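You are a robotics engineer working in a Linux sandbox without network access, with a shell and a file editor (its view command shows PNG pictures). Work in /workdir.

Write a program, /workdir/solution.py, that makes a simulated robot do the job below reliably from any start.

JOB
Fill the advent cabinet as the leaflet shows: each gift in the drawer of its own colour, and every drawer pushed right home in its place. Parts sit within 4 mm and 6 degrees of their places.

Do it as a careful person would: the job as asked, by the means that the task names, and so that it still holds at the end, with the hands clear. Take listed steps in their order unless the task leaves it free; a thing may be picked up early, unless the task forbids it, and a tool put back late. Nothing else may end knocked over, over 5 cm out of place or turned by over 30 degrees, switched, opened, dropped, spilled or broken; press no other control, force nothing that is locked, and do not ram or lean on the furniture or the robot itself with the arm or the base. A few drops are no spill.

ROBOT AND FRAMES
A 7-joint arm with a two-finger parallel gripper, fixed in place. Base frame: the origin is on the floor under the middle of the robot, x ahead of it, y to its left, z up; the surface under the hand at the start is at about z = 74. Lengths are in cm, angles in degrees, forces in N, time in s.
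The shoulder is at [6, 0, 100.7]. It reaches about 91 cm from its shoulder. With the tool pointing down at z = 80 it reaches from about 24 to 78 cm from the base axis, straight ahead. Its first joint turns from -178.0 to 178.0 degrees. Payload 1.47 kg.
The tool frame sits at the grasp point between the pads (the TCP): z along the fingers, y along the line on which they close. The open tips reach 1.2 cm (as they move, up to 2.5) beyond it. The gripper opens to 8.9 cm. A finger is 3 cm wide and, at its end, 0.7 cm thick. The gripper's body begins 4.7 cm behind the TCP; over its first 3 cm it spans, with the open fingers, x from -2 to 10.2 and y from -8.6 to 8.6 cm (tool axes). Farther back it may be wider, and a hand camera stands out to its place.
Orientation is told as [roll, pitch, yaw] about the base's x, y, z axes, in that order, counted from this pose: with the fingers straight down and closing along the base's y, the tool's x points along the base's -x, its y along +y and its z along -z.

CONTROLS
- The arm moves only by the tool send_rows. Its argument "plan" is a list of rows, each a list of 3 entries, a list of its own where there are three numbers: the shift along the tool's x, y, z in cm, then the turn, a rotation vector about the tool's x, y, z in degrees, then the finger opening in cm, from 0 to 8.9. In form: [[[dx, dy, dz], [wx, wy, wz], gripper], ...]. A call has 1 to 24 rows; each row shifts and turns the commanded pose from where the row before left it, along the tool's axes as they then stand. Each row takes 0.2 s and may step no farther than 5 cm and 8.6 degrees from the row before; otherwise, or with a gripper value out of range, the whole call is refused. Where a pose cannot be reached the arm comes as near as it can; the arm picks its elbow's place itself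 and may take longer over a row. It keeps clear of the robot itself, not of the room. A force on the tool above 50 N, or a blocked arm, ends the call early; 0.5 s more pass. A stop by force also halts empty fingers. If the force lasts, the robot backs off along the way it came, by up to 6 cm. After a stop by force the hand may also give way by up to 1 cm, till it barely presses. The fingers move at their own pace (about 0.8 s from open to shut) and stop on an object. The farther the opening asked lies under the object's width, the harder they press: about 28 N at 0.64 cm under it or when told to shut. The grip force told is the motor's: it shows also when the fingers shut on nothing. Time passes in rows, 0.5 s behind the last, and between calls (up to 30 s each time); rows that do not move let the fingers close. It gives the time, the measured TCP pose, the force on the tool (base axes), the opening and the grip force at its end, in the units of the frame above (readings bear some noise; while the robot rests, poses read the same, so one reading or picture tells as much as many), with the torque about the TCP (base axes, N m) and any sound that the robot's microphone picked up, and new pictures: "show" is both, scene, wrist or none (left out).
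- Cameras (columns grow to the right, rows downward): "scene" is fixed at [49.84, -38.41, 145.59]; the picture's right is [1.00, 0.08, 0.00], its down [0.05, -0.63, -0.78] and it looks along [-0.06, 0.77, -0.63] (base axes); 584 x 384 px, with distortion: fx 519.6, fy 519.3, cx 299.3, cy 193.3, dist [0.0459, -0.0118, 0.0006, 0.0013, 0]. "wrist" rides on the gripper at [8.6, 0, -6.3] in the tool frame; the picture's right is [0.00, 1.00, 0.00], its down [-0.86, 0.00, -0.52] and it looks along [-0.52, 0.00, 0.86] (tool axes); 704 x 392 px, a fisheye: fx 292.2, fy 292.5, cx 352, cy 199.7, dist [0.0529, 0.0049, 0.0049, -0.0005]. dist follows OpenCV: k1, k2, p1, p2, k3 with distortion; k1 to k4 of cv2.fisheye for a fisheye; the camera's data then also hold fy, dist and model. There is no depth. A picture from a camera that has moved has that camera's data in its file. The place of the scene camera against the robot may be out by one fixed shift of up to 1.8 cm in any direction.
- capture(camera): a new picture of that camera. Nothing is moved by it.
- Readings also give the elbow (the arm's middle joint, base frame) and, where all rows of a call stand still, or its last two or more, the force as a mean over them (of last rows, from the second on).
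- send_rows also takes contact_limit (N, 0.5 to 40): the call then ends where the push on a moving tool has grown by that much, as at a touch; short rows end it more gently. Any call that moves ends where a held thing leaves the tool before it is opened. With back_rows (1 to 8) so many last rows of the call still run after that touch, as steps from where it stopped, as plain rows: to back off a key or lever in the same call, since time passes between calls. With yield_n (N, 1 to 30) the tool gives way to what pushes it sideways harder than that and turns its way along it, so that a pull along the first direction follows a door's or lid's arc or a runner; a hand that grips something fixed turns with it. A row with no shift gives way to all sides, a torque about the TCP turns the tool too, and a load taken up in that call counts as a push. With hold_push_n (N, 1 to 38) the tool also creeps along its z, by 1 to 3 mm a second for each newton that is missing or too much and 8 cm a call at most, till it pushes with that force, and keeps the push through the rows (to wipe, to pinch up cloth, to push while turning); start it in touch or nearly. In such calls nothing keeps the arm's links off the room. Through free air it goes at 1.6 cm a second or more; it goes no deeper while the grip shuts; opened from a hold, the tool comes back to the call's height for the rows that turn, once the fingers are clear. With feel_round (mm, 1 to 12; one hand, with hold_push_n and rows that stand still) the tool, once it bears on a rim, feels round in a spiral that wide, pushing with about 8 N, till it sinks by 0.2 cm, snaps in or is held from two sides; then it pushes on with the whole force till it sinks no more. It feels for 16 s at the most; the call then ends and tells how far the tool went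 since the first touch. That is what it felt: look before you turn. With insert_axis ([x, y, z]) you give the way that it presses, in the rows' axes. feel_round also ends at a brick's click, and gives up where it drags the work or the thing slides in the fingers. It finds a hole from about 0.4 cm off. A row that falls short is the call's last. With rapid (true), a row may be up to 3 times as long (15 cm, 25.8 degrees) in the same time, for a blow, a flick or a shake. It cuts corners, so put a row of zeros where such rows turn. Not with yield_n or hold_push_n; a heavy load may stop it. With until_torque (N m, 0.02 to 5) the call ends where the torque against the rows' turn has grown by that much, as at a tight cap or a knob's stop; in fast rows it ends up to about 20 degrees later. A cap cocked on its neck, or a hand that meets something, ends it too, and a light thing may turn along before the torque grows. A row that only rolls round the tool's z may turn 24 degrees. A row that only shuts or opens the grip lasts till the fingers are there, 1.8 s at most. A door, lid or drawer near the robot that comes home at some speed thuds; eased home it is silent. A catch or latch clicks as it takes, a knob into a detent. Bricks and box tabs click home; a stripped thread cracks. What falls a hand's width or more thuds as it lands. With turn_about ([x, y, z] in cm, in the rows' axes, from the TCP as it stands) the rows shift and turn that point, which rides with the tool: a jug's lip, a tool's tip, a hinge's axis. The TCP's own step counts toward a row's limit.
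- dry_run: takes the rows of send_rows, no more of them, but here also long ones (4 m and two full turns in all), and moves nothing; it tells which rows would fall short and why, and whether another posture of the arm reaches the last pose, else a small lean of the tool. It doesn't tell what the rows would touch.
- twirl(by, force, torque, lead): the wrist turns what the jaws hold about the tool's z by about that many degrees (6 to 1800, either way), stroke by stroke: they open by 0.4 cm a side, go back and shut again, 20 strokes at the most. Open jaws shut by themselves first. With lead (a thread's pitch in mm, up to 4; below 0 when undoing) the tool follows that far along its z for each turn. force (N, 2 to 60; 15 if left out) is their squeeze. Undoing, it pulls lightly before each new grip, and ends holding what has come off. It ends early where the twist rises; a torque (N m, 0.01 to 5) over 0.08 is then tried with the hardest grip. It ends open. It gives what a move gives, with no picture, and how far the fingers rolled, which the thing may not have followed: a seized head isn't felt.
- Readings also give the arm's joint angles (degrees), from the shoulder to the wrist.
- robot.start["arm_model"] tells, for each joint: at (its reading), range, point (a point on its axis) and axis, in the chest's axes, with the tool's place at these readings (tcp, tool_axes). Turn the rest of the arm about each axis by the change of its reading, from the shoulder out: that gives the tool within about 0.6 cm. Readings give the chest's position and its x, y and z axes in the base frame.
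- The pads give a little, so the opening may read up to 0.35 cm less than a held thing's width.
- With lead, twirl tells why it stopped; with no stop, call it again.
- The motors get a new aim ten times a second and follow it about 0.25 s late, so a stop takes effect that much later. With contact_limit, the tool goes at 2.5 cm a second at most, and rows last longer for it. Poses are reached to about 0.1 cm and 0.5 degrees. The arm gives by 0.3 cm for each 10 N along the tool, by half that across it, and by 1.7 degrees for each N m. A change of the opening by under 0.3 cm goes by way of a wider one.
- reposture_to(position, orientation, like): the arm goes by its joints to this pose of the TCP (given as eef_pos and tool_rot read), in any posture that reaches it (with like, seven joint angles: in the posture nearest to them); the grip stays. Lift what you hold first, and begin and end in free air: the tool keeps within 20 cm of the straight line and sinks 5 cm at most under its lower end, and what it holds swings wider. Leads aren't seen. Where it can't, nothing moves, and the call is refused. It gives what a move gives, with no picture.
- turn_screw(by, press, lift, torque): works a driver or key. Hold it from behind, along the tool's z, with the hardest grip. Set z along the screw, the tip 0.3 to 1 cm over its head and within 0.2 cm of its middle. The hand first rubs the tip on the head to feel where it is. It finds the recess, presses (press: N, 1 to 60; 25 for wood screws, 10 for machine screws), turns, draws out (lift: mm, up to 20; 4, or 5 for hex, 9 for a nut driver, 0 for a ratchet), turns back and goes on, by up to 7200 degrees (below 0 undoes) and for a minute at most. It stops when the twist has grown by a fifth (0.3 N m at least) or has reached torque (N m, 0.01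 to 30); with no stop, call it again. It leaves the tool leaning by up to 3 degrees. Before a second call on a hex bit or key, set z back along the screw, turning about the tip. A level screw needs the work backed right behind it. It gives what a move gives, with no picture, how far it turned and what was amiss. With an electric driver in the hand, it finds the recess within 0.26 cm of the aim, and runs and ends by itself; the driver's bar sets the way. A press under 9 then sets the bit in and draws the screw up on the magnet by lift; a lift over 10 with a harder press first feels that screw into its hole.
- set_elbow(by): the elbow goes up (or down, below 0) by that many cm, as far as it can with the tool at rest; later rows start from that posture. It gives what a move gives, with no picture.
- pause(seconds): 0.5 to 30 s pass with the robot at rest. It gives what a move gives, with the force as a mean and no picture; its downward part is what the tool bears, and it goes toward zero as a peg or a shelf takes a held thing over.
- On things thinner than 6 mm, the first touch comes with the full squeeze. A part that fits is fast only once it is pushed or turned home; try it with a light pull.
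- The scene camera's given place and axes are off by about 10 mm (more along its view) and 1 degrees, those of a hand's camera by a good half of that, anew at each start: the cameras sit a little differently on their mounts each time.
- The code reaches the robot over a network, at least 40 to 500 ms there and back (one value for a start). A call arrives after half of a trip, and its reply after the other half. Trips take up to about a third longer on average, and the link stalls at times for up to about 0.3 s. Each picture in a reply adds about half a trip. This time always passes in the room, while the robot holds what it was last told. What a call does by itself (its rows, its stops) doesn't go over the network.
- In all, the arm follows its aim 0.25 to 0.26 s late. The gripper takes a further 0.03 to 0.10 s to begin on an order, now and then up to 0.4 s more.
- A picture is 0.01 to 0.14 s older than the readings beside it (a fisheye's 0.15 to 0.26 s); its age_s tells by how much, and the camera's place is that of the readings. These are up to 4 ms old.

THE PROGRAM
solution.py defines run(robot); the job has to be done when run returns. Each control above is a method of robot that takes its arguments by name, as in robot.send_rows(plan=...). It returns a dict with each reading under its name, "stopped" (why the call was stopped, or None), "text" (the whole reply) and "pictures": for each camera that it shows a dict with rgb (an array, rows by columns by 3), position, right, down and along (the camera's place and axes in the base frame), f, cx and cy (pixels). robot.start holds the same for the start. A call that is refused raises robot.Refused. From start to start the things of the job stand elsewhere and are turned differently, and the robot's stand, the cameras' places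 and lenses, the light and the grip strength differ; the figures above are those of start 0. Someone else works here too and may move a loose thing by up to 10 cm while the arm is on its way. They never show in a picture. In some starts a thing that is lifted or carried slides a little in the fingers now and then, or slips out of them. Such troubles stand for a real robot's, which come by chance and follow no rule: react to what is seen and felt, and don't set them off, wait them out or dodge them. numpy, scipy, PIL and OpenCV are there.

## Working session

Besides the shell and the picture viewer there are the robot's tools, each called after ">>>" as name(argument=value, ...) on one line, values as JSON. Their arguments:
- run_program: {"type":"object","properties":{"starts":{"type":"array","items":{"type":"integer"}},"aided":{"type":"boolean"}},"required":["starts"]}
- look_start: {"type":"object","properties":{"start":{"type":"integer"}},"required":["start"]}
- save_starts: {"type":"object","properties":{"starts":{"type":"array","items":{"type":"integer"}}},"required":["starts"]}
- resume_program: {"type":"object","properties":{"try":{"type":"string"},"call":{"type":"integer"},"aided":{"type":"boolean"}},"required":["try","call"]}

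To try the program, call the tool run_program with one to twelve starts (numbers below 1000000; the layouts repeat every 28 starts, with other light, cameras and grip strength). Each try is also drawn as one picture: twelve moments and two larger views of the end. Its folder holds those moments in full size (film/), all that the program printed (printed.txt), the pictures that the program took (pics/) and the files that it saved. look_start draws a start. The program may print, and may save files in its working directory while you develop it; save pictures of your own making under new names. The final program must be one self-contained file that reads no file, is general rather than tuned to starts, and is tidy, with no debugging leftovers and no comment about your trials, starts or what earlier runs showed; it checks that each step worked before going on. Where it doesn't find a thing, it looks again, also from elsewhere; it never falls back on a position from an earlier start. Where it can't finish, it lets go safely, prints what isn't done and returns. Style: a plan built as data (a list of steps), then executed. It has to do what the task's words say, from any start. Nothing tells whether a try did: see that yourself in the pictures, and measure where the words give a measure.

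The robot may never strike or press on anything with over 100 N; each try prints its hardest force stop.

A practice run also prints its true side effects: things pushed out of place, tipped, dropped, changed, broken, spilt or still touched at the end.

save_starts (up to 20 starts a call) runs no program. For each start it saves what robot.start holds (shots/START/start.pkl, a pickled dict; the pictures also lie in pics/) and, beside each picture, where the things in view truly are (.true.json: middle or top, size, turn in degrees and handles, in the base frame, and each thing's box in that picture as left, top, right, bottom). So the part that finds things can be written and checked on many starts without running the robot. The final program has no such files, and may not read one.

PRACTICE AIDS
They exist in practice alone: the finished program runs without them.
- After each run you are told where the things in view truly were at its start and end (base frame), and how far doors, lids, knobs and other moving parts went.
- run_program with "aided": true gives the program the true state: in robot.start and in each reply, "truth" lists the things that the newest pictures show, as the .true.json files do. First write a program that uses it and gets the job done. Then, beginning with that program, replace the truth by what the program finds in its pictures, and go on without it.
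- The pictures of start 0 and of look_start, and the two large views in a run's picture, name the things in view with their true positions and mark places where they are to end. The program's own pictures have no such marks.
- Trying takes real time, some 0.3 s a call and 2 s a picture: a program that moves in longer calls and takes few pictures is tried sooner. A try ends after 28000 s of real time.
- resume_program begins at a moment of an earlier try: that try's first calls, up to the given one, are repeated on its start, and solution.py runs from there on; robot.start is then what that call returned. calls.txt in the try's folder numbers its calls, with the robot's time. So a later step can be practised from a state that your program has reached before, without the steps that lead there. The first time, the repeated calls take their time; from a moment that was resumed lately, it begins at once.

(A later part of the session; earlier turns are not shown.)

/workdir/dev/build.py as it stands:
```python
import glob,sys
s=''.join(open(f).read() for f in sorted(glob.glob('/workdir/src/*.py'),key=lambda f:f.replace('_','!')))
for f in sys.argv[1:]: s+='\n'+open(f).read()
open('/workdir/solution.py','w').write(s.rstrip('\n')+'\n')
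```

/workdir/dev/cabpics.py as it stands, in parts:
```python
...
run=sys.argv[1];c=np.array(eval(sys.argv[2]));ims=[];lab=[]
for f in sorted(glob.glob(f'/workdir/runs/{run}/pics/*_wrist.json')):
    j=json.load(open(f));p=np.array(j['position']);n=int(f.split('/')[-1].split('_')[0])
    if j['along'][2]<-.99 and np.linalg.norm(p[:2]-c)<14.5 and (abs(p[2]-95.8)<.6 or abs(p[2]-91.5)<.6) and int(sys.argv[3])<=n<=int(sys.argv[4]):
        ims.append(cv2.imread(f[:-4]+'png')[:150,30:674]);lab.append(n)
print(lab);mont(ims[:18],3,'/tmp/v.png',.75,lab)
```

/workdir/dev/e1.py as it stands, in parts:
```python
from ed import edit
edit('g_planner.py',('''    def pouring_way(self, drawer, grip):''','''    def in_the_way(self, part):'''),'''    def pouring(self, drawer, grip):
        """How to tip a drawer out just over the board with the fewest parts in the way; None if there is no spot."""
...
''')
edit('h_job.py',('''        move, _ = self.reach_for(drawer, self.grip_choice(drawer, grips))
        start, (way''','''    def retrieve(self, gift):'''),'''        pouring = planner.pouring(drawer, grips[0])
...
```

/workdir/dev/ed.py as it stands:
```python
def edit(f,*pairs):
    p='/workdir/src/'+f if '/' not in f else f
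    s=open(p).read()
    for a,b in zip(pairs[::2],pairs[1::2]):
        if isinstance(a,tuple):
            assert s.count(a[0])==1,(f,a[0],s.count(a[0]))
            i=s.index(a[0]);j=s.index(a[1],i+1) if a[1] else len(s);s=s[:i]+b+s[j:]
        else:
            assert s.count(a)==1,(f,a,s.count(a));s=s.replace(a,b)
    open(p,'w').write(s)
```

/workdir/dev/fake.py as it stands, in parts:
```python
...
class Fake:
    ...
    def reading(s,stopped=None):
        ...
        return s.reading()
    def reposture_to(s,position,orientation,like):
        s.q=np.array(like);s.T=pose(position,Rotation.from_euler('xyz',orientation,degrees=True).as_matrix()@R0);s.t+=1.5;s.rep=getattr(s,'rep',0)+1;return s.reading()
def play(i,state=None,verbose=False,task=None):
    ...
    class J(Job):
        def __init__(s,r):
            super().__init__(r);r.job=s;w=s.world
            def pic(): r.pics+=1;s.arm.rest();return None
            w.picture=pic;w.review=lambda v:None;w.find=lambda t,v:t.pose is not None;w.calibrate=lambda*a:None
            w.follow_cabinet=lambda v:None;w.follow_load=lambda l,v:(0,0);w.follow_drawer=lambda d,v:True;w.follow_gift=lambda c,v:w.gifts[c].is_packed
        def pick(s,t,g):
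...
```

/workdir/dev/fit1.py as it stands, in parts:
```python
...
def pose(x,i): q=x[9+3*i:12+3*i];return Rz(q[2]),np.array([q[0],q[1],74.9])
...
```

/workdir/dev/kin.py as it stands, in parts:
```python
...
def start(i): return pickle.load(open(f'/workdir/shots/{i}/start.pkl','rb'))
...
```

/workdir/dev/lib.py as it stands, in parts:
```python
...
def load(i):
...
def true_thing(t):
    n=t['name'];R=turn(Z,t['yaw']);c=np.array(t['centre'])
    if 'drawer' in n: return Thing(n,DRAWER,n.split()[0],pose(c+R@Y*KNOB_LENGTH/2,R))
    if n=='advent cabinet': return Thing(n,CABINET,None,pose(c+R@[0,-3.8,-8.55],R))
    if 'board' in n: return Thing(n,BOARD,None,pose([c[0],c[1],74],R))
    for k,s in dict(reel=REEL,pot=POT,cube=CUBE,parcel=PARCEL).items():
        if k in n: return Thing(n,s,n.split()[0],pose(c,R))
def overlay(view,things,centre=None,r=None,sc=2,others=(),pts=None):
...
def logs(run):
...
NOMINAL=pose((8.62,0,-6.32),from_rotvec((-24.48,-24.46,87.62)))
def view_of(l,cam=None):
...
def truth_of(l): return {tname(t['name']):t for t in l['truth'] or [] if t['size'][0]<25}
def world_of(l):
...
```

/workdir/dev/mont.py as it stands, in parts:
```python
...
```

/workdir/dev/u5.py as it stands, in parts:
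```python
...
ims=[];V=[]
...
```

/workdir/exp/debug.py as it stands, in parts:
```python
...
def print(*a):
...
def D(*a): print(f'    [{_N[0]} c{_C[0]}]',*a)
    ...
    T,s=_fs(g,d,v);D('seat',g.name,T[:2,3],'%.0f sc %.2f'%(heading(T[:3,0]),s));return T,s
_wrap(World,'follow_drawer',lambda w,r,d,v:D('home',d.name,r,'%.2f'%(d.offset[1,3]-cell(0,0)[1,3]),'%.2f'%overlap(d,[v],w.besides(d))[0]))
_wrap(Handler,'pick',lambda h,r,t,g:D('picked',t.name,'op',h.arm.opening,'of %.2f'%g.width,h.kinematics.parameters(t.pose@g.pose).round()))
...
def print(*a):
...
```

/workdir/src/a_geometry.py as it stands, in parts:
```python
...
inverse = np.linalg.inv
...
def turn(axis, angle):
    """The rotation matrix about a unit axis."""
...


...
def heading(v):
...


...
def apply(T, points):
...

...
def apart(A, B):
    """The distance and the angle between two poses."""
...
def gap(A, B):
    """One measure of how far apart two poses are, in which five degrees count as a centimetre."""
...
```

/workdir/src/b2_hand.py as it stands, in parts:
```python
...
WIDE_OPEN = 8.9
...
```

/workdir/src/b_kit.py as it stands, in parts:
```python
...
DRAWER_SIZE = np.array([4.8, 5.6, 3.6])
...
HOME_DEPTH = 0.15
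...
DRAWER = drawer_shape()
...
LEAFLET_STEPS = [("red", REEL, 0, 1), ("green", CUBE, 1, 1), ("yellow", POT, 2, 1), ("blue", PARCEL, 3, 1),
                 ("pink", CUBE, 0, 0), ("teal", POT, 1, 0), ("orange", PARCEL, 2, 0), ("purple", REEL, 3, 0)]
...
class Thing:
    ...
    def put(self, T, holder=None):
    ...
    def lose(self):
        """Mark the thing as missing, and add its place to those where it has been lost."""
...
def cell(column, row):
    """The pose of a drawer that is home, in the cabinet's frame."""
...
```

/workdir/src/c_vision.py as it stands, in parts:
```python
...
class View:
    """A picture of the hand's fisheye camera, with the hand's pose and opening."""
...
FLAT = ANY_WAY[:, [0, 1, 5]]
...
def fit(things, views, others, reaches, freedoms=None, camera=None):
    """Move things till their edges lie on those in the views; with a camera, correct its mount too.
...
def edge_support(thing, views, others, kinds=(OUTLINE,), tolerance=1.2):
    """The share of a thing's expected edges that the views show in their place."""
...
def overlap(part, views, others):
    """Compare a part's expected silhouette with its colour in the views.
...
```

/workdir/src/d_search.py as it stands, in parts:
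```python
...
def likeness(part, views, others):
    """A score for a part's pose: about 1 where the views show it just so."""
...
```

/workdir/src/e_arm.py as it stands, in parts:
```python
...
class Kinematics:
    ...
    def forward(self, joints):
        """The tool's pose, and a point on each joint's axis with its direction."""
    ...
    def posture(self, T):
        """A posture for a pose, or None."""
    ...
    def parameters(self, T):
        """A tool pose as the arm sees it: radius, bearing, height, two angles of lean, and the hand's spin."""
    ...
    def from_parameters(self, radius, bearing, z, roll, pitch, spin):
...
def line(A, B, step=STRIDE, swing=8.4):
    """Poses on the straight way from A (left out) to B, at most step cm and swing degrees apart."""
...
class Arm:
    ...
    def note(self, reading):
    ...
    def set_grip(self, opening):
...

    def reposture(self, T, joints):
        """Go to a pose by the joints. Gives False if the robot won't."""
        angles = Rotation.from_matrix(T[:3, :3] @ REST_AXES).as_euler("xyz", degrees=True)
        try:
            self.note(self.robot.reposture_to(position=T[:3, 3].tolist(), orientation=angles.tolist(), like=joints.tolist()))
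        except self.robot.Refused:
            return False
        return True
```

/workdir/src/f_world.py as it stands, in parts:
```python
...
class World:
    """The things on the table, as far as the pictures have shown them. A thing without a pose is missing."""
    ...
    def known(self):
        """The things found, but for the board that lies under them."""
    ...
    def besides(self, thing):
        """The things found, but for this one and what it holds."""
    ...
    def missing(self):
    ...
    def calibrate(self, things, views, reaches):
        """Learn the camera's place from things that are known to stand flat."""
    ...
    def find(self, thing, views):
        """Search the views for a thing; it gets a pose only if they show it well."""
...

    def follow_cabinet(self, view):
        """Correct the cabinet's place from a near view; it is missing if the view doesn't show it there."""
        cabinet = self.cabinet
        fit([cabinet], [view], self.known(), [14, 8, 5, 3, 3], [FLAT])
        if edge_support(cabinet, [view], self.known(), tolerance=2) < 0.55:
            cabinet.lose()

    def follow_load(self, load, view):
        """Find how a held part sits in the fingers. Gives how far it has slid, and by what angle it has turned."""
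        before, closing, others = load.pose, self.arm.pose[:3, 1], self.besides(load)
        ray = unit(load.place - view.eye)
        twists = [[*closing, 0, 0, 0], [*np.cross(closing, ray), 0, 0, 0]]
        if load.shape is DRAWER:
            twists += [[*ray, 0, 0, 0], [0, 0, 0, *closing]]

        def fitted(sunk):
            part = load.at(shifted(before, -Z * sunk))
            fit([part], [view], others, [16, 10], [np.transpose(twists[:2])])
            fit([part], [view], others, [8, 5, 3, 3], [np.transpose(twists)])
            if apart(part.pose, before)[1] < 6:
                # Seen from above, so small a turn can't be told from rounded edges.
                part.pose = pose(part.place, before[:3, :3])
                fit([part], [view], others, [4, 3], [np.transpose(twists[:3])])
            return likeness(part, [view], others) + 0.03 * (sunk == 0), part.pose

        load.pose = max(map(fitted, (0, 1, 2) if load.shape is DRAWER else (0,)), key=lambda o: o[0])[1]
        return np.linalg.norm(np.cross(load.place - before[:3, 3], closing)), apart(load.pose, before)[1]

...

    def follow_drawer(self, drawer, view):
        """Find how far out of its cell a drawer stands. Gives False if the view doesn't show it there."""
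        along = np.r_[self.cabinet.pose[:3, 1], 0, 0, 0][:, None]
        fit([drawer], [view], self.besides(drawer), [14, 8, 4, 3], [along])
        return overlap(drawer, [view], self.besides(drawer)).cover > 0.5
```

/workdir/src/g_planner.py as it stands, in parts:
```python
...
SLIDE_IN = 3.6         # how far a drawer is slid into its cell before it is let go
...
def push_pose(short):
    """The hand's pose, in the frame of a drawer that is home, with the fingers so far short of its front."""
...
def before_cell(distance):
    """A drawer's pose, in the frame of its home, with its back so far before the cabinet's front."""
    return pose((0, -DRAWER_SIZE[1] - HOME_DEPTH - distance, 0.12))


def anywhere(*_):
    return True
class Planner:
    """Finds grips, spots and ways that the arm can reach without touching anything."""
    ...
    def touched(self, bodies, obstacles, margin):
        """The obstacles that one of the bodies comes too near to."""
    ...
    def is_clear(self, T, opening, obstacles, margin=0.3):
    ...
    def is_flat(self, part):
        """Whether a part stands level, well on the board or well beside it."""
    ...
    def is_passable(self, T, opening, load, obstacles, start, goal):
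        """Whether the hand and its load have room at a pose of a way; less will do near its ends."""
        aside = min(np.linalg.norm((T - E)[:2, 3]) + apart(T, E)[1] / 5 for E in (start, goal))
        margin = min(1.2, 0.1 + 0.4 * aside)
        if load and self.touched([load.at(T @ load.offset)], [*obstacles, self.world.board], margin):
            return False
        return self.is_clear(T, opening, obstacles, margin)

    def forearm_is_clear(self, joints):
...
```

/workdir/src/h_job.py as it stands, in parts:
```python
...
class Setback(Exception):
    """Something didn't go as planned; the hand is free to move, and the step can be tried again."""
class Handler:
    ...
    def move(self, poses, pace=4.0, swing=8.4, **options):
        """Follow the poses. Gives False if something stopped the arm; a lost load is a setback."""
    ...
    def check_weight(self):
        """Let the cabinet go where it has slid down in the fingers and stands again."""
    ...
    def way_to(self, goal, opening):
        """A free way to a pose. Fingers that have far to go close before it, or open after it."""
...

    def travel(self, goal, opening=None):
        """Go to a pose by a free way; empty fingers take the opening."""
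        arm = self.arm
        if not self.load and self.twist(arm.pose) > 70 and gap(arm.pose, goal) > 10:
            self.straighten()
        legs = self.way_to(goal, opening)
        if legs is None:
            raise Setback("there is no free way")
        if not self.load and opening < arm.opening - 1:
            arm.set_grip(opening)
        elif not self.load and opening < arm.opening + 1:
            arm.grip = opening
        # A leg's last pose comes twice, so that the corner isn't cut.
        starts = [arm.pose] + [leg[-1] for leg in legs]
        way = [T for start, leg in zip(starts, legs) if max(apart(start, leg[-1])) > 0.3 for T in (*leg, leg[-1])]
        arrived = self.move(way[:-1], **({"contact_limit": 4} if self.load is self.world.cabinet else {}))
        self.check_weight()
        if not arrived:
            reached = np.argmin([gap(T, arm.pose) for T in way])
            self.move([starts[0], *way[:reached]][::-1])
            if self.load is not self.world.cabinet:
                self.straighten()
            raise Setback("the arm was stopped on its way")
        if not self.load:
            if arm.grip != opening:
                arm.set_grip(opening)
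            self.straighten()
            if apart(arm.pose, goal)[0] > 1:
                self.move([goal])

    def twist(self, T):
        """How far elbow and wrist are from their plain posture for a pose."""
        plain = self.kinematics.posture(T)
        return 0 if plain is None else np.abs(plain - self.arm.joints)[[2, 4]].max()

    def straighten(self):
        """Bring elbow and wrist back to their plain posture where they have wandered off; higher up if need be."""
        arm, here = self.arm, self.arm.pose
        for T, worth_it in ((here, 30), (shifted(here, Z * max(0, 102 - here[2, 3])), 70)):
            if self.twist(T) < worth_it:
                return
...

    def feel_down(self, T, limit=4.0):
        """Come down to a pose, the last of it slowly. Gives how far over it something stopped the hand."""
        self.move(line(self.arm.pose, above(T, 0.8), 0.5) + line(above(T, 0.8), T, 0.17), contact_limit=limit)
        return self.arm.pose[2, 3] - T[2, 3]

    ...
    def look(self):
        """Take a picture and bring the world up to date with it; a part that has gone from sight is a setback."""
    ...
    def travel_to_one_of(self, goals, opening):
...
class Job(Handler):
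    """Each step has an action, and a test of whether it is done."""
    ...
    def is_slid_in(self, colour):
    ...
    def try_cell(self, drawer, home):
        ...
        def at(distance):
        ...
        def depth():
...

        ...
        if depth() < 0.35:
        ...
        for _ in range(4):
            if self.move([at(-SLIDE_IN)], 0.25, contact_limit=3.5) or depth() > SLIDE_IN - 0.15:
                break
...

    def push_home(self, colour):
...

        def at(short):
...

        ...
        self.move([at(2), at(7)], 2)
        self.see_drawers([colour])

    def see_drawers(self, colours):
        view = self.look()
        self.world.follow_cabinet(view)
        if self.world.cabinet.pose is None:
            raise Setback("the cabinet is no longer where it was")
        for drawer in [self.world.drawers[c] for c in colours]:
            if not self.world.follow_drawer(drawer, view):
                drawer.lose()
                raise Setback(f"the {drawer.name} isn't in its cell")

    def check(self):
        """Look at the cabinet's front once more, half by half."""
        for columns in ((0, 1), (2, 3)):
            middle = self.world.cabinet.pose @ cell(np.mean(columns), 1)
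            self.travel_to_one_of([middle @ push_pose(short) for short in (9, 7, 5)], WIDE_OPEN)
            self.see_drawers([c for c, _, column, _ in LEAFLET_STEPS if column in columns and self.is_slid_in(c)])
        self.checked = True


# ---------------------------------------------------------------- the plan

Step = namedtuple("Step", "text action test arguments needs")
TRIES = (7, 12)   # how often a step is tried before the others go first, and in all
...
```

```bash
cd /workdir/dev; cat > un.py <<'EOF'
"""views of a try without logs"""
from lib import *
import json,os
def frames(run):
    out={}
    for f in glob.glob(f'/workdir/runs/{run}/pics/*_wrist.json'): out[int(f.split('/')[-1].split('_')[0])]=(f[:-4]+'png',json.load(open(f)))
    return dict(sorted(out.items()))
def frame_view(fr,cam,opening=8.9):
    f,j=fr;T=pose(j['position'],Rotation.from_matrix(np.array([j['right'],j['down'],j['along']]).T).as_matrix())
    return View(dict(j,rgb=cv2.imread(f)[:,:,::-1].copy()),cam,T@inverse(NOMINAL),opening)
def surveyed(run):
    F=frames(run);w=World(None);p=f'/workdir/runs/{run}/offline.pkl'
    if not os.path.exists(p):
        views=[frame_view(fr,w.camera) for fr in list(F.values())[1:8]]
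        w.find(w.board,views);w.calibrate([w.board],views,[10,7,4,3])
        for t in w.missing(): w.find(t,views)
        level=[d for d in w.drawers.values() if d.pose is not None and Planner(None,w).is_flat(d)]
        w.calibrate([w.board,*level],views,[4,3,3])
        pickle.dump(({t.name:t.pose for t in w.things},w.camera.mount,w.camera.gain),open(p,'wb'))
    S,w.camera.mount,w.camera.gain=pickle.load(open(p,'rb'))
    for t in w.things: t.put(S[t.name])
    return w,F
EOF
cat > q6.py <<'EOF'
from un import *
w,F=surveyed('033_start145')
for t in w.parts: t.put(None)
w.cabinet.put(true_thing(dict(name='advent cabinet',yaw=-47,centre=[40.3,55.8,83.45])).pose)
H={c:cell(a,b) for c,_,a,b in LEAFLET_STEPS}
for c in ('red','green','yellow'): w.drawers[c].put(w.cabinet.pose@H[c],w.cabinet)
def rep(tag,v): print(tag,w.cabinet.place,heading(w.cabinet.pose[:3,0]),edge_support(w.cabinet,[v],w.known(),tolerance=2),edge_support(w.cabinet,[v],w.known()))
v=frame_view(F[301],w.camera,4.8);w.follow_cabinet(v);rep(301,v);ims=[overlay(v,[w.cabinet],others=w.known())[:300]]
b=w.cabinet.pose;D=w.drawers['blue'];D.put(b@H['blue'],w.cabinet)
v=frame_view(F[314],w.camera,2.1)
for a in (0,2,4):
    w.cabinet.put(b@pose(X*-9)@pose(R=turn(Z,a))@pose(X*9));D.offset=H['blue'];w.follow_cabinet(v);rep(a,v);print(w.follow_drawer(D,v),H['blue'][1,3]-D.offset[1,3])
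    if a in(0,4): ims.append(overlay(v,[w.cabinet,D],others=w.known())[:300])
cv2.imwrite('/tmp/v.png',np.vstack(ims))
EOF
OMP_NUM_THREADS=1 timeout 500 python q6.py
```

```text
301 [37.6  53.06 74.9 ] -47.173460715604605 0.8026852169661889 0.6709329026748014
0 [37.95 53.21 74.9 ] -47.563651007218745 0.5606102552987731 0.4356530977521673
True 0.06490825186608307
2 [38.13 53.54 74.9 ] -44.29837047368056 0.7907371299283487 0.6486405674473216
True 0.834184477248098
4 [38.12 53.55 74.9 ] -44.276530285769 0.7879930946862956 0.6481672312847814
True 0.8350815091330444
```

View /tmp/v.png

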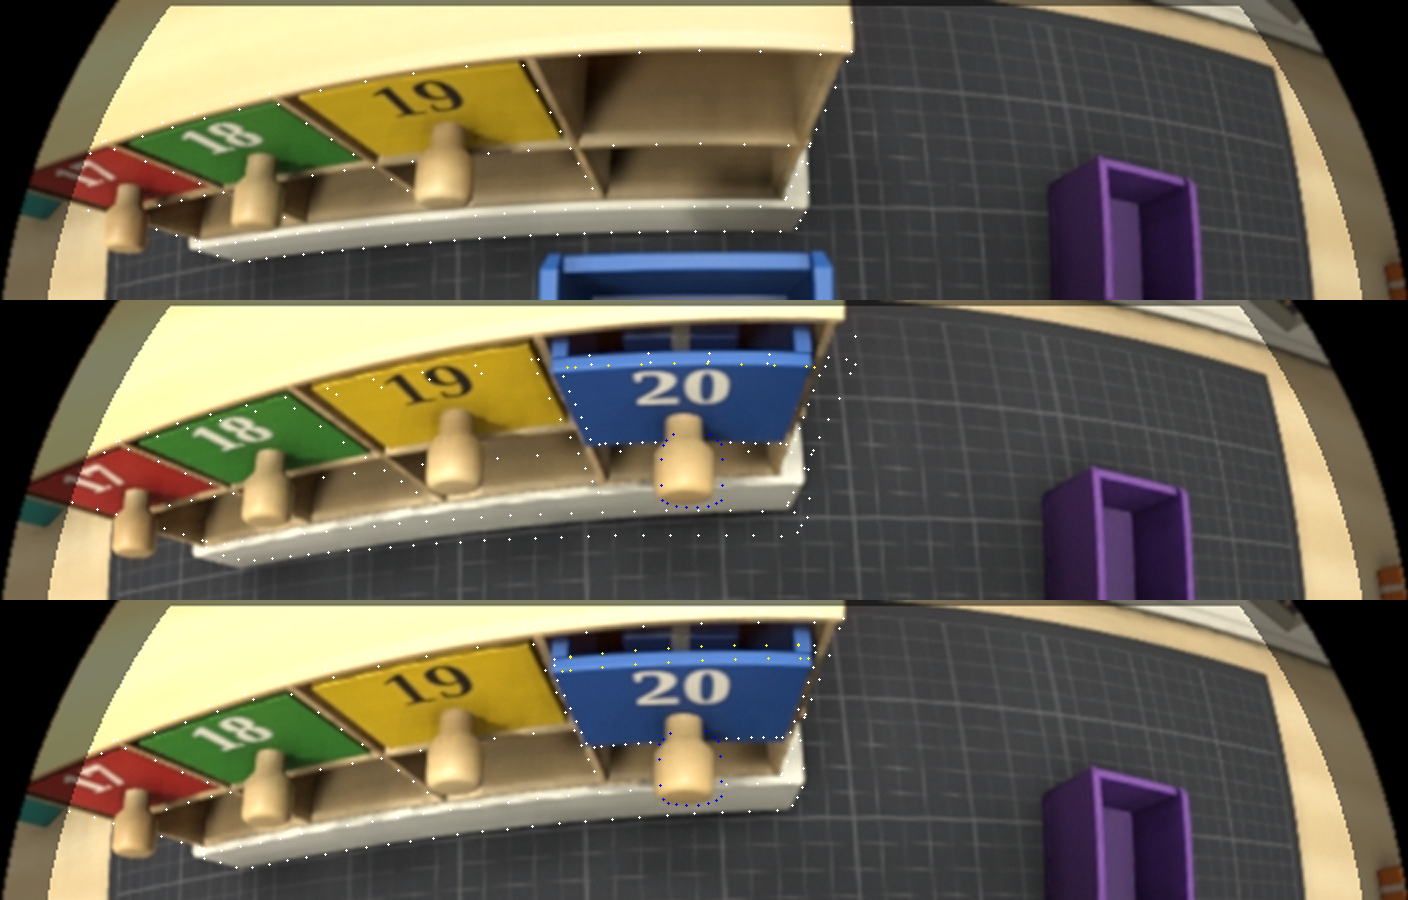

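```bash
cd /workdir; grep -n "def likeness" -A12 src/d_search.py; grep -n "def best_fit" -A16 src/d_search.py; grep -n "class Thing" -A62 src/b_kit.py; cat > /tmp/e3.py <<'EOF'
import sys; sys.path.insert(0,'/workdir/dev')
from ed import edit
edit('g_planner.py',
 '''    """A drawer's pose, in the frame of its home, with its back so far before the cabinet's front."""
    return pose((0, -DRAWER_SIZE[1] - HOME_DEPTH - distance, 0.12))''',
 '''    """A drawer's pose, in the frame of its home, with its back so far before the cabinet's front.

    It clears the cell's rim and then comes down to the floor: rubbing the ceiling would drag the cabinet along.
    """
    return pose((0, -DRAWER_SIZE[1] - HOME_DEPTH - distance, 0.12 if distance > -1 else 0))''')
edit('f_world.py',
 ('    def follow_cabinet(self, view):','    def follow_load('),
 '''    def follow_cabinet(self, view):
        """Correct the cabinet's place from a near view; it is missing if the view doesn't show it there.

        It may have been pushed back a little, as a whole or at one end.
        """
        cabinet, before, options = self.cabinet, self.cabinet.pose, []
        for back, angle in ((0, 0), (0.5, 3), (0.5, -3), (0.7, 0)):
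            cabinet.pose = before @ pose(Y * back, turn(Z, angle))
            fit([cabinet], [view], self.known(), [14, 8, 5, 3, 3], [FLAT])
            options.append((edge_support(cabinet, [view], self.known(), tolerance=2), cabinet.pose))
            if options[-1][0] > 0.77:
                break
        support, cabinet.pose = max(options, key=lambda o: o[0])
        if support < 0.55:
            cabinet.lose()

''')
edit('e_arm.py',
 '''    def reposture(self, T, joints):''',
 '''    def lift_elbow(self):
        """Bring the elbow up where it has sunk to one side; the hand stays where it is."""
        if 27 < abs(self.joints[2]) < 80:
            self.note(self.robot.set_elbow(by=10))

    def reposture(self, T, joints):''')
edit('h_job.py',
 ('    def travel(self, goal, opening=None):','    def feel_down('),
 '''    def travel(self, goal, opening=None):
        """Go to a pose, and see to the arm's posture before and after; empty fingers take the opening."""
        arm = self.arm
        arm.lift_elbow()
        if not self.load and self.twist(arm.pose) > 70 and gap(arm.pose, goal) > 10:
            self.straighten()
        self.take_way(goal, opening)
        if not self.load:
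            self.straighten()
            if apart(arm.pose, goal)[0] > 1:
                self.take_way(goal, opening)

    def take_way(self, goal, opening):
        """Follow a free way to a pose, or go back along it where the arm is stopped."""
        arm, legs = self.arm, self.way_to(goal, opening)
        if legs is None:
            raise Setback("there is no free way")
        if not self.load and opening < arm.opening - 1:
            arm.set_grip(opening)
        elif not self.load and opening < arm.opening + 1:
            arm.grip = opening
        # A leg's last pose comes twice, so that the corner isn't cut.
        starts = [arm.pose] + [leg[-1] for leg in legs]
        way = [T for start, leg in zip(starts, legs) if max(apart(start, leg[-1])) > 0.3 for T in (*leg, leg[-1])]
        arrived = self.move(way[:-1], **({"contact_limit": 4} if self.load is self.world.cabinet else {}))
        self.check_weight()
        if not arrived:
            reached = np.argmin([gap(T, arm.pose) for T in way])
            self.move([starts[0], *way[:reached]][::-1])
            if self.load is not self.world.cabinet:
                self.straighten()
            raise Setback("the arm was stopped on its way")
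        if not self.load and arm.grip != opening:
            arm.set_grip(opening)

    def twist(self, T):
        """How far elbow and wrist are from their plain posture for a pose."""
        plain, joints = self.kinematics.posture(T), self.arm.joints
        return abs(joints[2]) if plain is None else np.abs(plain - joints)[[2, 4]].max()

    def has_room(self, poses, margin):
        return all(self.planner.is_clear(T, self.arm.opening, self.planner.obstacles(), margin)
                   and not (self.load and self.planner.load_touches(self.load, T, self.planner.obstacles([self.load]), margin))
                   for T in poses)

    def swing_to(self, T):
        """Take the plain posture for a pose by the joints. Gives False if there is no room for that."""
        plain = self.kinematics.posture(T)
        if plain is None or plain[5] < 15:
            return False
        swing = [self.kinematics.forward(joints)[0] for joints in np.linspace(self.arm.joints, plain, 9)[1:-1]]
        return self.has_room(swing, 1.5) and self.arm.reposture(T, plain)

    def straighten(self):
        """Bring elbow and wrist back to their plain posture where they have wandered off.

        If need be the hand goes up for that; and outward, where the robot's own body keeps it from rising.
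        """
        here = self.arm.pose
        if self.twist(here) < 30 or self.swing_to(here) or self.twist(here) < 70:
            return
        radius, bearing, z, *lean = self.kinematics.parameters(here)
        for least_radius, aside, height in ((0, 0, 102), (50, -8, 104), (56, -16, 110)):
            T = self.kinematics.from_parameters(max(radius, least_radius), bearing + aside, max(z, height), *lean)
            if self.has_room(line(self.arm.pose, T), 0.5):
                self.move([T])
            if self.swing_to(T):
                return

''')
edit('g_planner.py',
 '''        if load and self.touched([load.at(T @ load.offset)], [*obstacles, self.world.board], margin):
            return False
        return self.is_clear(T, opening, obstacles, margin)
''','''        return self.has_room(T, opening, load, obstacles, margin)

    def has_room(self, T, opening, load, obstacles, margin):
        if load and self.touched([load.at(T @ load.offset)], [*obstacles, self.world.board], margin):
            return False
        return self.is_clear(T, opening, obstacles, margin)
''',
'''        margin = min(1.2, 0.1 + 0.4 * aside)
        return self.has_room(T, opening, load, obstacles, margin)''','''        return self.has_room(T, opening, load, obstacles, min(1.2, 0.1 + 0.4 * aside))''')
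edit('h_job.py',
 ('    def has_room(self, poses, margin):','    def swing_to('),
 '''    def can_pass(self, poses, margin):
        obstacles = self.planner.obstacles([self.load] if self.load else [])
        return all(self.planner.has_room(T, self.arm.opening, self.load, obstacles, margin) for T in poses)

''','self.has_room(swing, 1.5)','self.can_pass(swing, 1.5)','self.has_room(line(','self.can_pass(line(',
'''            if self.move([at(-SLIDE_IN)], 0.25, contact_limit=3.5) or''','''            way = [at(-d) for d in (1.5, SLIDE_IN) if d > depth()]
            if self.move(way, 0.25, contact_limit=3.5) or''')
edit('/workdir/dev/fake.py','    def reposture_to(','''    def set_elbow(s,by): return s.reading()
    def reposture_to(''')
EOF
python /tmp/e3.py
```

```text
86:def likeness(part, views, others):
87-    """A score for a part's pose: about 1 where the views show it just so."""
88-    cover, trim, stray, _ = overlap(part, views, others)
89-    if part.is_base_up:
90-        # Only a strip of its paint shows, and that lies in the shade.
91-        return 0.5 * np.sqrt(cover) + 0.5 * edge_support(part, views, others, (OUTLINE, TRIM)) + 0.3 * (trim - stray)
92-    return 0.7 * cover + 0.3 * edge_support(part, views, others, (OUTLINE, CREASES)) + 0.1 * (trim - stray)
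93-
94-
95-def upward_axis(part):
96-    """The axis of a part that would point up if it lay level."""
97-    up = part.pose[2, :3]
98-    if part.shape in (REEL, POT) and abs(up[2]) < 0.7:
62:def best_fit(thing, poses, views, others, freedom):
63-    """Fit a large thing from each of the poses. Gives the share of its edges seen at the best, and that pose."""
64-    options = [thing.at(T) for T in poses]
65-    for option in options:
66-        fit([option], views, others, [9, 6], [FLAT])
67-        fit([option], views, others, [6, 4], [freedom])
68-    return max(((edge_support(o, views, others), o.pose) for o in options), key=lambda o: o[0])
69-
70-
71-def find_blob(part, views, others):
72-    """Where the views best agree on a patch of a part's colour and size, and how well it is filled."""
73-    covering = [t for t in others if t.shape in (CABINET, LEAFLET) or t.colour == part.colour]
74-    seen = votes(part.paint, BOARD_Z - 0.2 + part.shape.high[2], views, covering, 56)
75-    fill = cv2.GaussianBlur(seen, (0, 0), 3.2 if part.shape is DRAWER else 1.4)
76-    if part.shape is not DRAWER:
77-        fill -= 0.7 * cv2.GaussianBlur(seen, (0, 0), 4.5)
78-    return GRID.reshape(-1, 2)[fill.argmax()], fill.max()
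96:class Thing:
97-    """A shape at a pose. While it has a holder (a drawer, the cabinet or the hand), it moves along with that."""
98-
99-    def __init__(self, name, shape, colour=None, T=None):
100-        self.name, self.shape, self.colour = name, shape, colour
101-        self.paint = "glossy pink" if (colour, shape) == ("pink", CUBE) else colour
102-        self.holder, self.offset, self.lost_at = None, T, []
103-
104-    @property
105-    def pose(self):
106-        if self.holder is None:
107-            return self.offset
108-        return None if self.holder.pose is None else self.holder.pose @ self.offset
109-
110-    @pose.setter
111-    def pose(self, T):
112-        self.offset = T if self.holder is None else inverse(self.holder.pose) @ T
113-
114-    @property
115-    def place(self):
116-        return self.pose[:3, 3]
117-
118-    @property
119-    def tilt(self):
120-        return angle_between(self.pose[:3, 2], Z)
121-
122-    @property
123-    def bottom(self):
124-        return apply(self.pose, self.shape.corners)[:, 2].min()
125-
126-    @property
127-    def is_base_up(self):
128-        return self.shape in (POT, CUBE) and self.tilt > 135
129-
130-    @property
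131-    def is_packed(self):
132-        return getattr(self.holder, "shape", None) is DRAWER
133-
134-    def at(self, T, holder=None):
135-        """A copy at another pose."""
136-        copy = Thing(self.name, self.shape, self.colour)
137-        copy.put(T, holder)
138-        return copy
139-
140-    def put(self, T, holder=None):
141-        self.holder = holder
142-        self.pose = T
143-
144-    def lose(self):
145-        """Mark the thing as missing, and add its place to those where it has been lost."""
146-        if self.pose is not None:
147-            self.lost_at.append(self.place)
148-        self.put(None)
149-
150-
151-def standing(shape, place, R, floor):
152-    """The pose in which a shape, turned by R, stands on a floor."""
153-    return pose((*place[:2], floor - (shape.corners @ R[2]).min()), R)
154-
155-
156-def seat(gift, x=0.0, y=0.0, yaw=0.0):
157-    """The pose of a gift that stands in a drawer, in the drawer's frame."""
158-    return standing(gift.shape, (x, y), turn(Z, yaw), DRAWER_FLOOR - DRAWER_SIZE[2] / 2)
```

```bash
cd /workdir; cat > /tmp/e4.py <<'EOF'
import sys; sys.path.insert(0,'/workdir/dev')
from ed import edit
edit('f_world.py',
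 ('    def follow_drawer(self, drawer, view):',None),
 '''    def follow_drawer(self, drawer, home, view):
        """Find how far out of its cell a drawer stands. Gives False if the view doesn't show it there."""
        along, others = np.r_[self.cabinet.pose[:3, 1], 0, 0, 0][:, None], self.besides(drawer)
        options = [drawer.at(self.cabinet.pose @ home @ pose(-Y * out)) for out in (0, 0.6, 1.2, 1.8)]
        for option in options:
            fit([option], [view], others, [14, 8, 4, 3], [along])
        best = max(options, key=lambda option: likeness(option, [view], others))
        is_there = overlap(best, [view], others).cover > 0.5
        if is_there:
            drawer.put(best.pose, self.cabinet)
        return is_there


''')
edit('h_job.py',
 ('    def see_drawers(self, colours):','# ---------------------------------------------------------------- the plan'),
 '''    def see_drawers(self, colours):
        """See how far these drawers stand out of their cells."""
        world, view = self.world, self.look()
        world.follow_cabinet(view)
        if world.cabinet.pose is None:
            raise Setback("the cabinet is no longer where it was")
        for colour in colours:
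            if not world.follow_drawer(world.drawers[colour], self.homes[colour], view) and self.is_slid_in(colour):
                world.drawers[colour].lose()
                raise Setback(f"the {colour} drawer isn't in its cell")

    def check(self):
        """Look at the cabinet's front once more, half by half; also for drawers that have gone from sight."""
        loose = [part.colour for part in self.world.loose() if part.shape is DRAWER]
        for columns in ((0, 1), (2, 3)):
            middle = self.world.cabinet.pose @ cell(np.mean(columns), 1)
            self.travel_to_one_of([middle @ push_pose(short) for short in (9, 7, 5)], WIDE_OPEN)
            self.see_drawers([c for c, _, column, _ in LEAFLET_STEPS if column in columns and c not in loose])
        self.checked = True


''')
edit('/workdir/dev/fake.py','w.follow_drawer=lambda d,v:True','w.follow_drawer=lambda d,h,v:True')
edit('/workdir/exp/debug.py',"lambda w,r,d,v:D('home'","lambda w,r,d,h,v:D('home'")
EOF
python /tmp/e4.py; cd dev; cat > q7.py <<'EOF'
"""old logs: new follow_cabinet / follow_drawer on the see_drawers pictures"""
from lib import *
H={c:cell(a,b) for c,_,a,b in LEAFLET_STEPS};A=[];S=[]
for f in sorted(glob.glob(f'/workdir/runs/{sys.argv[1]}/log.pkl')):
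    run=f.split('/')[-2];L=logs(run)
    for i,l in enumerate(L):
        if 'see_drawers' in l['tag']:
            w=world_of(l);v=view_of(l);b=w.cabinet.pose;t0=time.time();w.follow_cabinet(v);S.append(edge_support(w.cabinet,[v],w.known(),tolerance=2))
            p=apply(inverse(b),l['tool'][:3,3])
            for c,_,col,row in LEAFLET_STEPS:
                d=w.drawers[c]
                if d.holder is w.cabinet and abs(H[c][0,3]-p[0])<3 and ('check' in l['tag'] or row==(p[2]>9)):
                    ok=w.follow_drawer(d,H[c],v);out=H[c][1,3]-d.offset[1,3];A.append((row,'check' in l['tag'],out,overlap(d,[v],w.besides(d)).cover,time.time()-t0))
                    if not ok or abs(out)>.17: print(run,i,c,ok,A[-1],S[-1])
A=np.array(A);print('sup',np.percentile(S,[0,5,25,50,100]))
for row in (0,1):
    for ch in (0,1): m=(A[:,0]==row)&(A[:,1]==ch);print(row,ch,m.sum(),'out',np.percentile(A[m,2],[0,50,100]),'cover',np.percentile(A[m,3],[0,50]),A[m,4].mean().round(2))
EOF
(OMP_NUM_THREADS=1 timeout 550 python q7.py '026*' > /tmp/a.txt 2>&1 &); OMP_NUM_THREADS=1 timeout 550 python q7.py '032*'; sleep 10; cat /tmp/a.txt
```

```text
sup [0.79 0.79 0.82 0.84 0.89]
0 0 48 out [-0.01  0.04  0.09] cover [0.72 0.87] 0.12
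0 1 48 out [0.   0.05 0.11] cover [0.65 0.84] 0.36
1 0 48 out [0.03 0.06 0.09] cover [0.73 0.87] 0.1
1 1 48 out [0.03 0.09 0.16] cover [0.72 0.88] 0.18
026_start68 93 red True (1, True, np.float64(0.2102922259407305), np.float64(0.8379429500964707), 0.1174004077911377) 0.857036057691379
026_start68 93 green True (1, True, np.float64(0.24435893679015352), np.float64(0.7756542746161615), 0.21265220642089844) 0.857036057691379
026_start68 94 yellow True (1, True, np.float64(0.18296448053129355), np.float64(0.9485601785336739), 0.13916230201721191) 0.8145380634813486
026_start75 87 red True (1, True, np.float64(0.2156265830340982), np.float64(0.8886794157604921), 0.12049651145935059) 0.8653136749201407
026_start75 87 green True (1, True, np.float64(0.18282569702210028), np.float64(0.951639484632263), 0.20904159545898438) 0.8653136749201407
026_start76 23 red True (1, False, np.float64(0.28666397601691473), np.float64(0.8681306379973441), 0.08461570739746094) 0.8496749777594277
026_start76 92 green True (1, True, np.float64(0.17034251829459324), np.float64(0.8271591519609082), 0.21836090087890625) 0.8858636372561203
026_start76 93 yellow True (1, True, np.float64(0.3317373108777457), np.float64(0.9188554113719911), 0.13696837425231934) 0.8602097913153048
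026_start82 15 red True (1, False, np.float64(0.24851395972842427), np.float64(0.8237276600067449), 0.0888526439666748) 0.8168638510866898
026_start83 40 blue True (1, False, np.float64(0.48631985377918996), np.float64(0.7271008360966158), 0.14844584465026855) 0.8135331197524925
sup [0.79 0.81 0.82 0.84 0.9 ]
0 0 48 out [0.01 0.04 0.07] cover [0.71 0.87] 0.12
0 1 48 out [-0.    0.05  0.14] cover [0.67 0.83] 0.36
1 0 53 out [0.04 0.06 0.49] cover [0.73 0.87] 0.1
1 1 48 out [0.06 0.11 0.33] cover [0.72 0.85] 0.18
```

```bash
cd /workdir/dev; sed -i "s/w.follow_drawer(D,v)/w.follow_drawer(D,H['blue'],v)/" q6.py; OMP_NUM_THREADS=1 python q6.py; OMP_NUM_THREADS=1 python - <<'EOF'
from lib import *
for run,i,c in (('026_start68',93,'red'),('026_start68',93,'green'),('026_start76',93,'yellow'),('026_start75',87,'red'),('026_start83',40,'blue')):
    l=logs(run)[i];t=truth_of(l);print(run,c,cell(0,0)[1,3]-apply(inverse(true_thing(t['cabinet']).pose),true_thing(t[c+' drawer']).place)[1],t['cabinet']['yaw'])
EOF
grep "home yellow" ../runs/026_start76/out.txt;  grep "home green" ../runs/026_start68/out.txt; cd ..; python dev/build.py; python dev/unused.py; cat > exp/stuck.py <<'EOF'

def run(robot):
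    import pickle
    np.set_printoptions(precision=2,suppress=True,linewidth=200)
    robot.start['arm_model']=MODEL
    job=Job(robot)
    for t in job.world.things:
        if t.name in STATE: t.put(np.array(STATE[t.name]))
    note=job.arm.note
    def n(r): note(r);print(r['t'],job.kinematics.parameters(job.arm.pose).round(),r['joint angles'],[k[:12] for k in r if k.startswith('out of')])
    job.arm.note=n;job.arm.grip=3.9
    job.travel(job.arm.pose,3.9)
EOF
cd dev; OMP_NUM_THREADS=1 python - <<'EOF'
from lib import *
S=pickle.load(open('state25.pkl','rb'));st=pickle.load(open('/workdir/shots/25/start.pkl','rb'))
open('../exp/stuck.py','a').write('MODEL=%r\nSTATE=%r\n'%(st['arm_model'],{n:T.tolist() for n,T in S.items() if ' ' not in n or n[:2] in ('or','pu')}))
EOF
cd ..; python dev/build.py exp/stuck.py
```

```text
301 [37.6  53.06 74.9 ] -47.173460715604605 0.8026852169661889 0.6709329026748014
0 [38.13 53.54 74.9 ] -44.29932082235139 0.7911636855232339 0.6492934963843743
True 0.8336966854536141
2 [38.13 53.54 74.9 ] -44.29837047368056 0.7907371299283487 0.6486405674473216
True 0.8345783526792272
4 [38.12 53.55 74.9 ] -44.276530285769 0.7879930946862956 0.6481672312847814
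True 0.8349495485538907
026_start68 red 0.08847763108501683 -45.0
026_start68 green 0.159188309203675 -45.0
026_start76 yellow 0.11323688529947562 -46.0
026_start75 red 0.08847763108501683 -45.0
026_start83 blue 0.5105665889101769 -43.0
    [42 c256] home yellow drawer True -0.07 0.94
    [93 c583] home yellow drawer True -0.33 0.92
    [94 c591] home yellow drawer True -0.05 0.95
    [30 c176] home green drawer True -0.07 0.84
    [93 c573] home green drawer True -0.24 0.78
    [95 c583] home green drawer True -0.05 0.86
def run
2384
```

>>> resume_program(try="033_start137", call=426)

```text
start 137: the program ran to its end; ended at 876 s after 4 calls; force stops 0; side effects: none; picture: runs/039_start137/film.png
truly, at the start (base frame, cm): advent cabinet middle [40.6, 50.5, 83.5], turned -45.0 degrees; red drawer middle [26.1, 60.6, 76.7], turned -5.0 degrees; red ribbon reel middle [28.3, 51.6, 75.8], turned -74.0 degrees; green drawer middle [33.9, 29.5, 76.7], turned -109.0 degrees; green ink cube middle [61.4, 35.3, 75.8], turned 41.0 degrees; yellow drawer middle [54.6, 23.2, 76.7], turned -154.0 degrees; yellow glitter pot middle [8.1, 64.8, 75.0], turned 84.0 degrees; blue drawer middle [4.4, 56.2, 76.7], turned 37.0 degrees; blue tiny parcel middle [31.7, 43.3, 75.8], turned -8.0 degrees; pink drawer middle [43.4, 13.4, 76.7], turned -158.0 degrees; pink ink cube middle [34.7, 39.8, 75.8], turned -156.0 degrees; teal drawer middle [17.9, 66.3, 76.7], turned 87.0 degrees; teal glitter pot middle [26.6, 24.7, 75.0], turned 79.0 degrees; orange drawer middle [17.2, 50.5, 76.7], turned -169.0 degrees; orange tiny parcel middle [20.0, 33.1, 74.9], turned 140.0 degrees; purple drawer middle [49.2, 34.4, 76.7], turned -45.0 degrees
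truly, at the end (base frame, cm): advent cabinet middle [41.0, 50.9, 83.5], turned -46.0 degrees; red drawer middle [34.0, 55.4, 84.5], turned -46.0 degrees; green drawer middle [37.8, 51.5, 84.5], turned -46.0 degrees; yellow drawer middle [41.4, 47.7, 84.5], turned -46.0 degrees; blue drawer middle [45.2, 44.0, 84.5], turned -46.0 degrees; pink drawer middle [34.2, 55.4, 80.3], turned -46.0 degrees; teal drawer middle [37.9, 51.6, 80.3], turned -46.0 degrees; teal glitter pot middle [38.5, 52.4, 79.9], turned -16.0 degrees; orange drawer middle [17.2, 50.5, 76.7], turned -169.0 degrees; orange tiny parcel middle [20.0, 33.1, 74.9], turned 140.0 degrees; purple drawer middle [49.2, 34.4, 76.7], turned -45.0 degrees; purple ribbon reel middle [41.3, 39.9, 75.8], turned -26.0 degrees; black project board middle [33.6, 43.5, 74.4], turned -45.0 degrees
868.3 [36. 67. 85.  0. -0. 72.] [175.5, 30.9, -108.8, 146.7, 38.9, 51.0, -101.4] ['out of reach']
870.3 [ 50.  59. 104.  -0.  -0.  72.] [132.1, 23.3, -86.8, 99.2, 23.6, 80.2, -88.9] []
872.9 [ 50.  59. 104.   0.  -0.  72.] [58.2, 3.6, 0.5, 100.6, 0.1, 75.3, -71.9] []
876.3 [36. 67. 85.  0. -0. 72.] [60.3, -10.0, 6.5, 149.7, 2.0, 40.2, -73.3] []
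```

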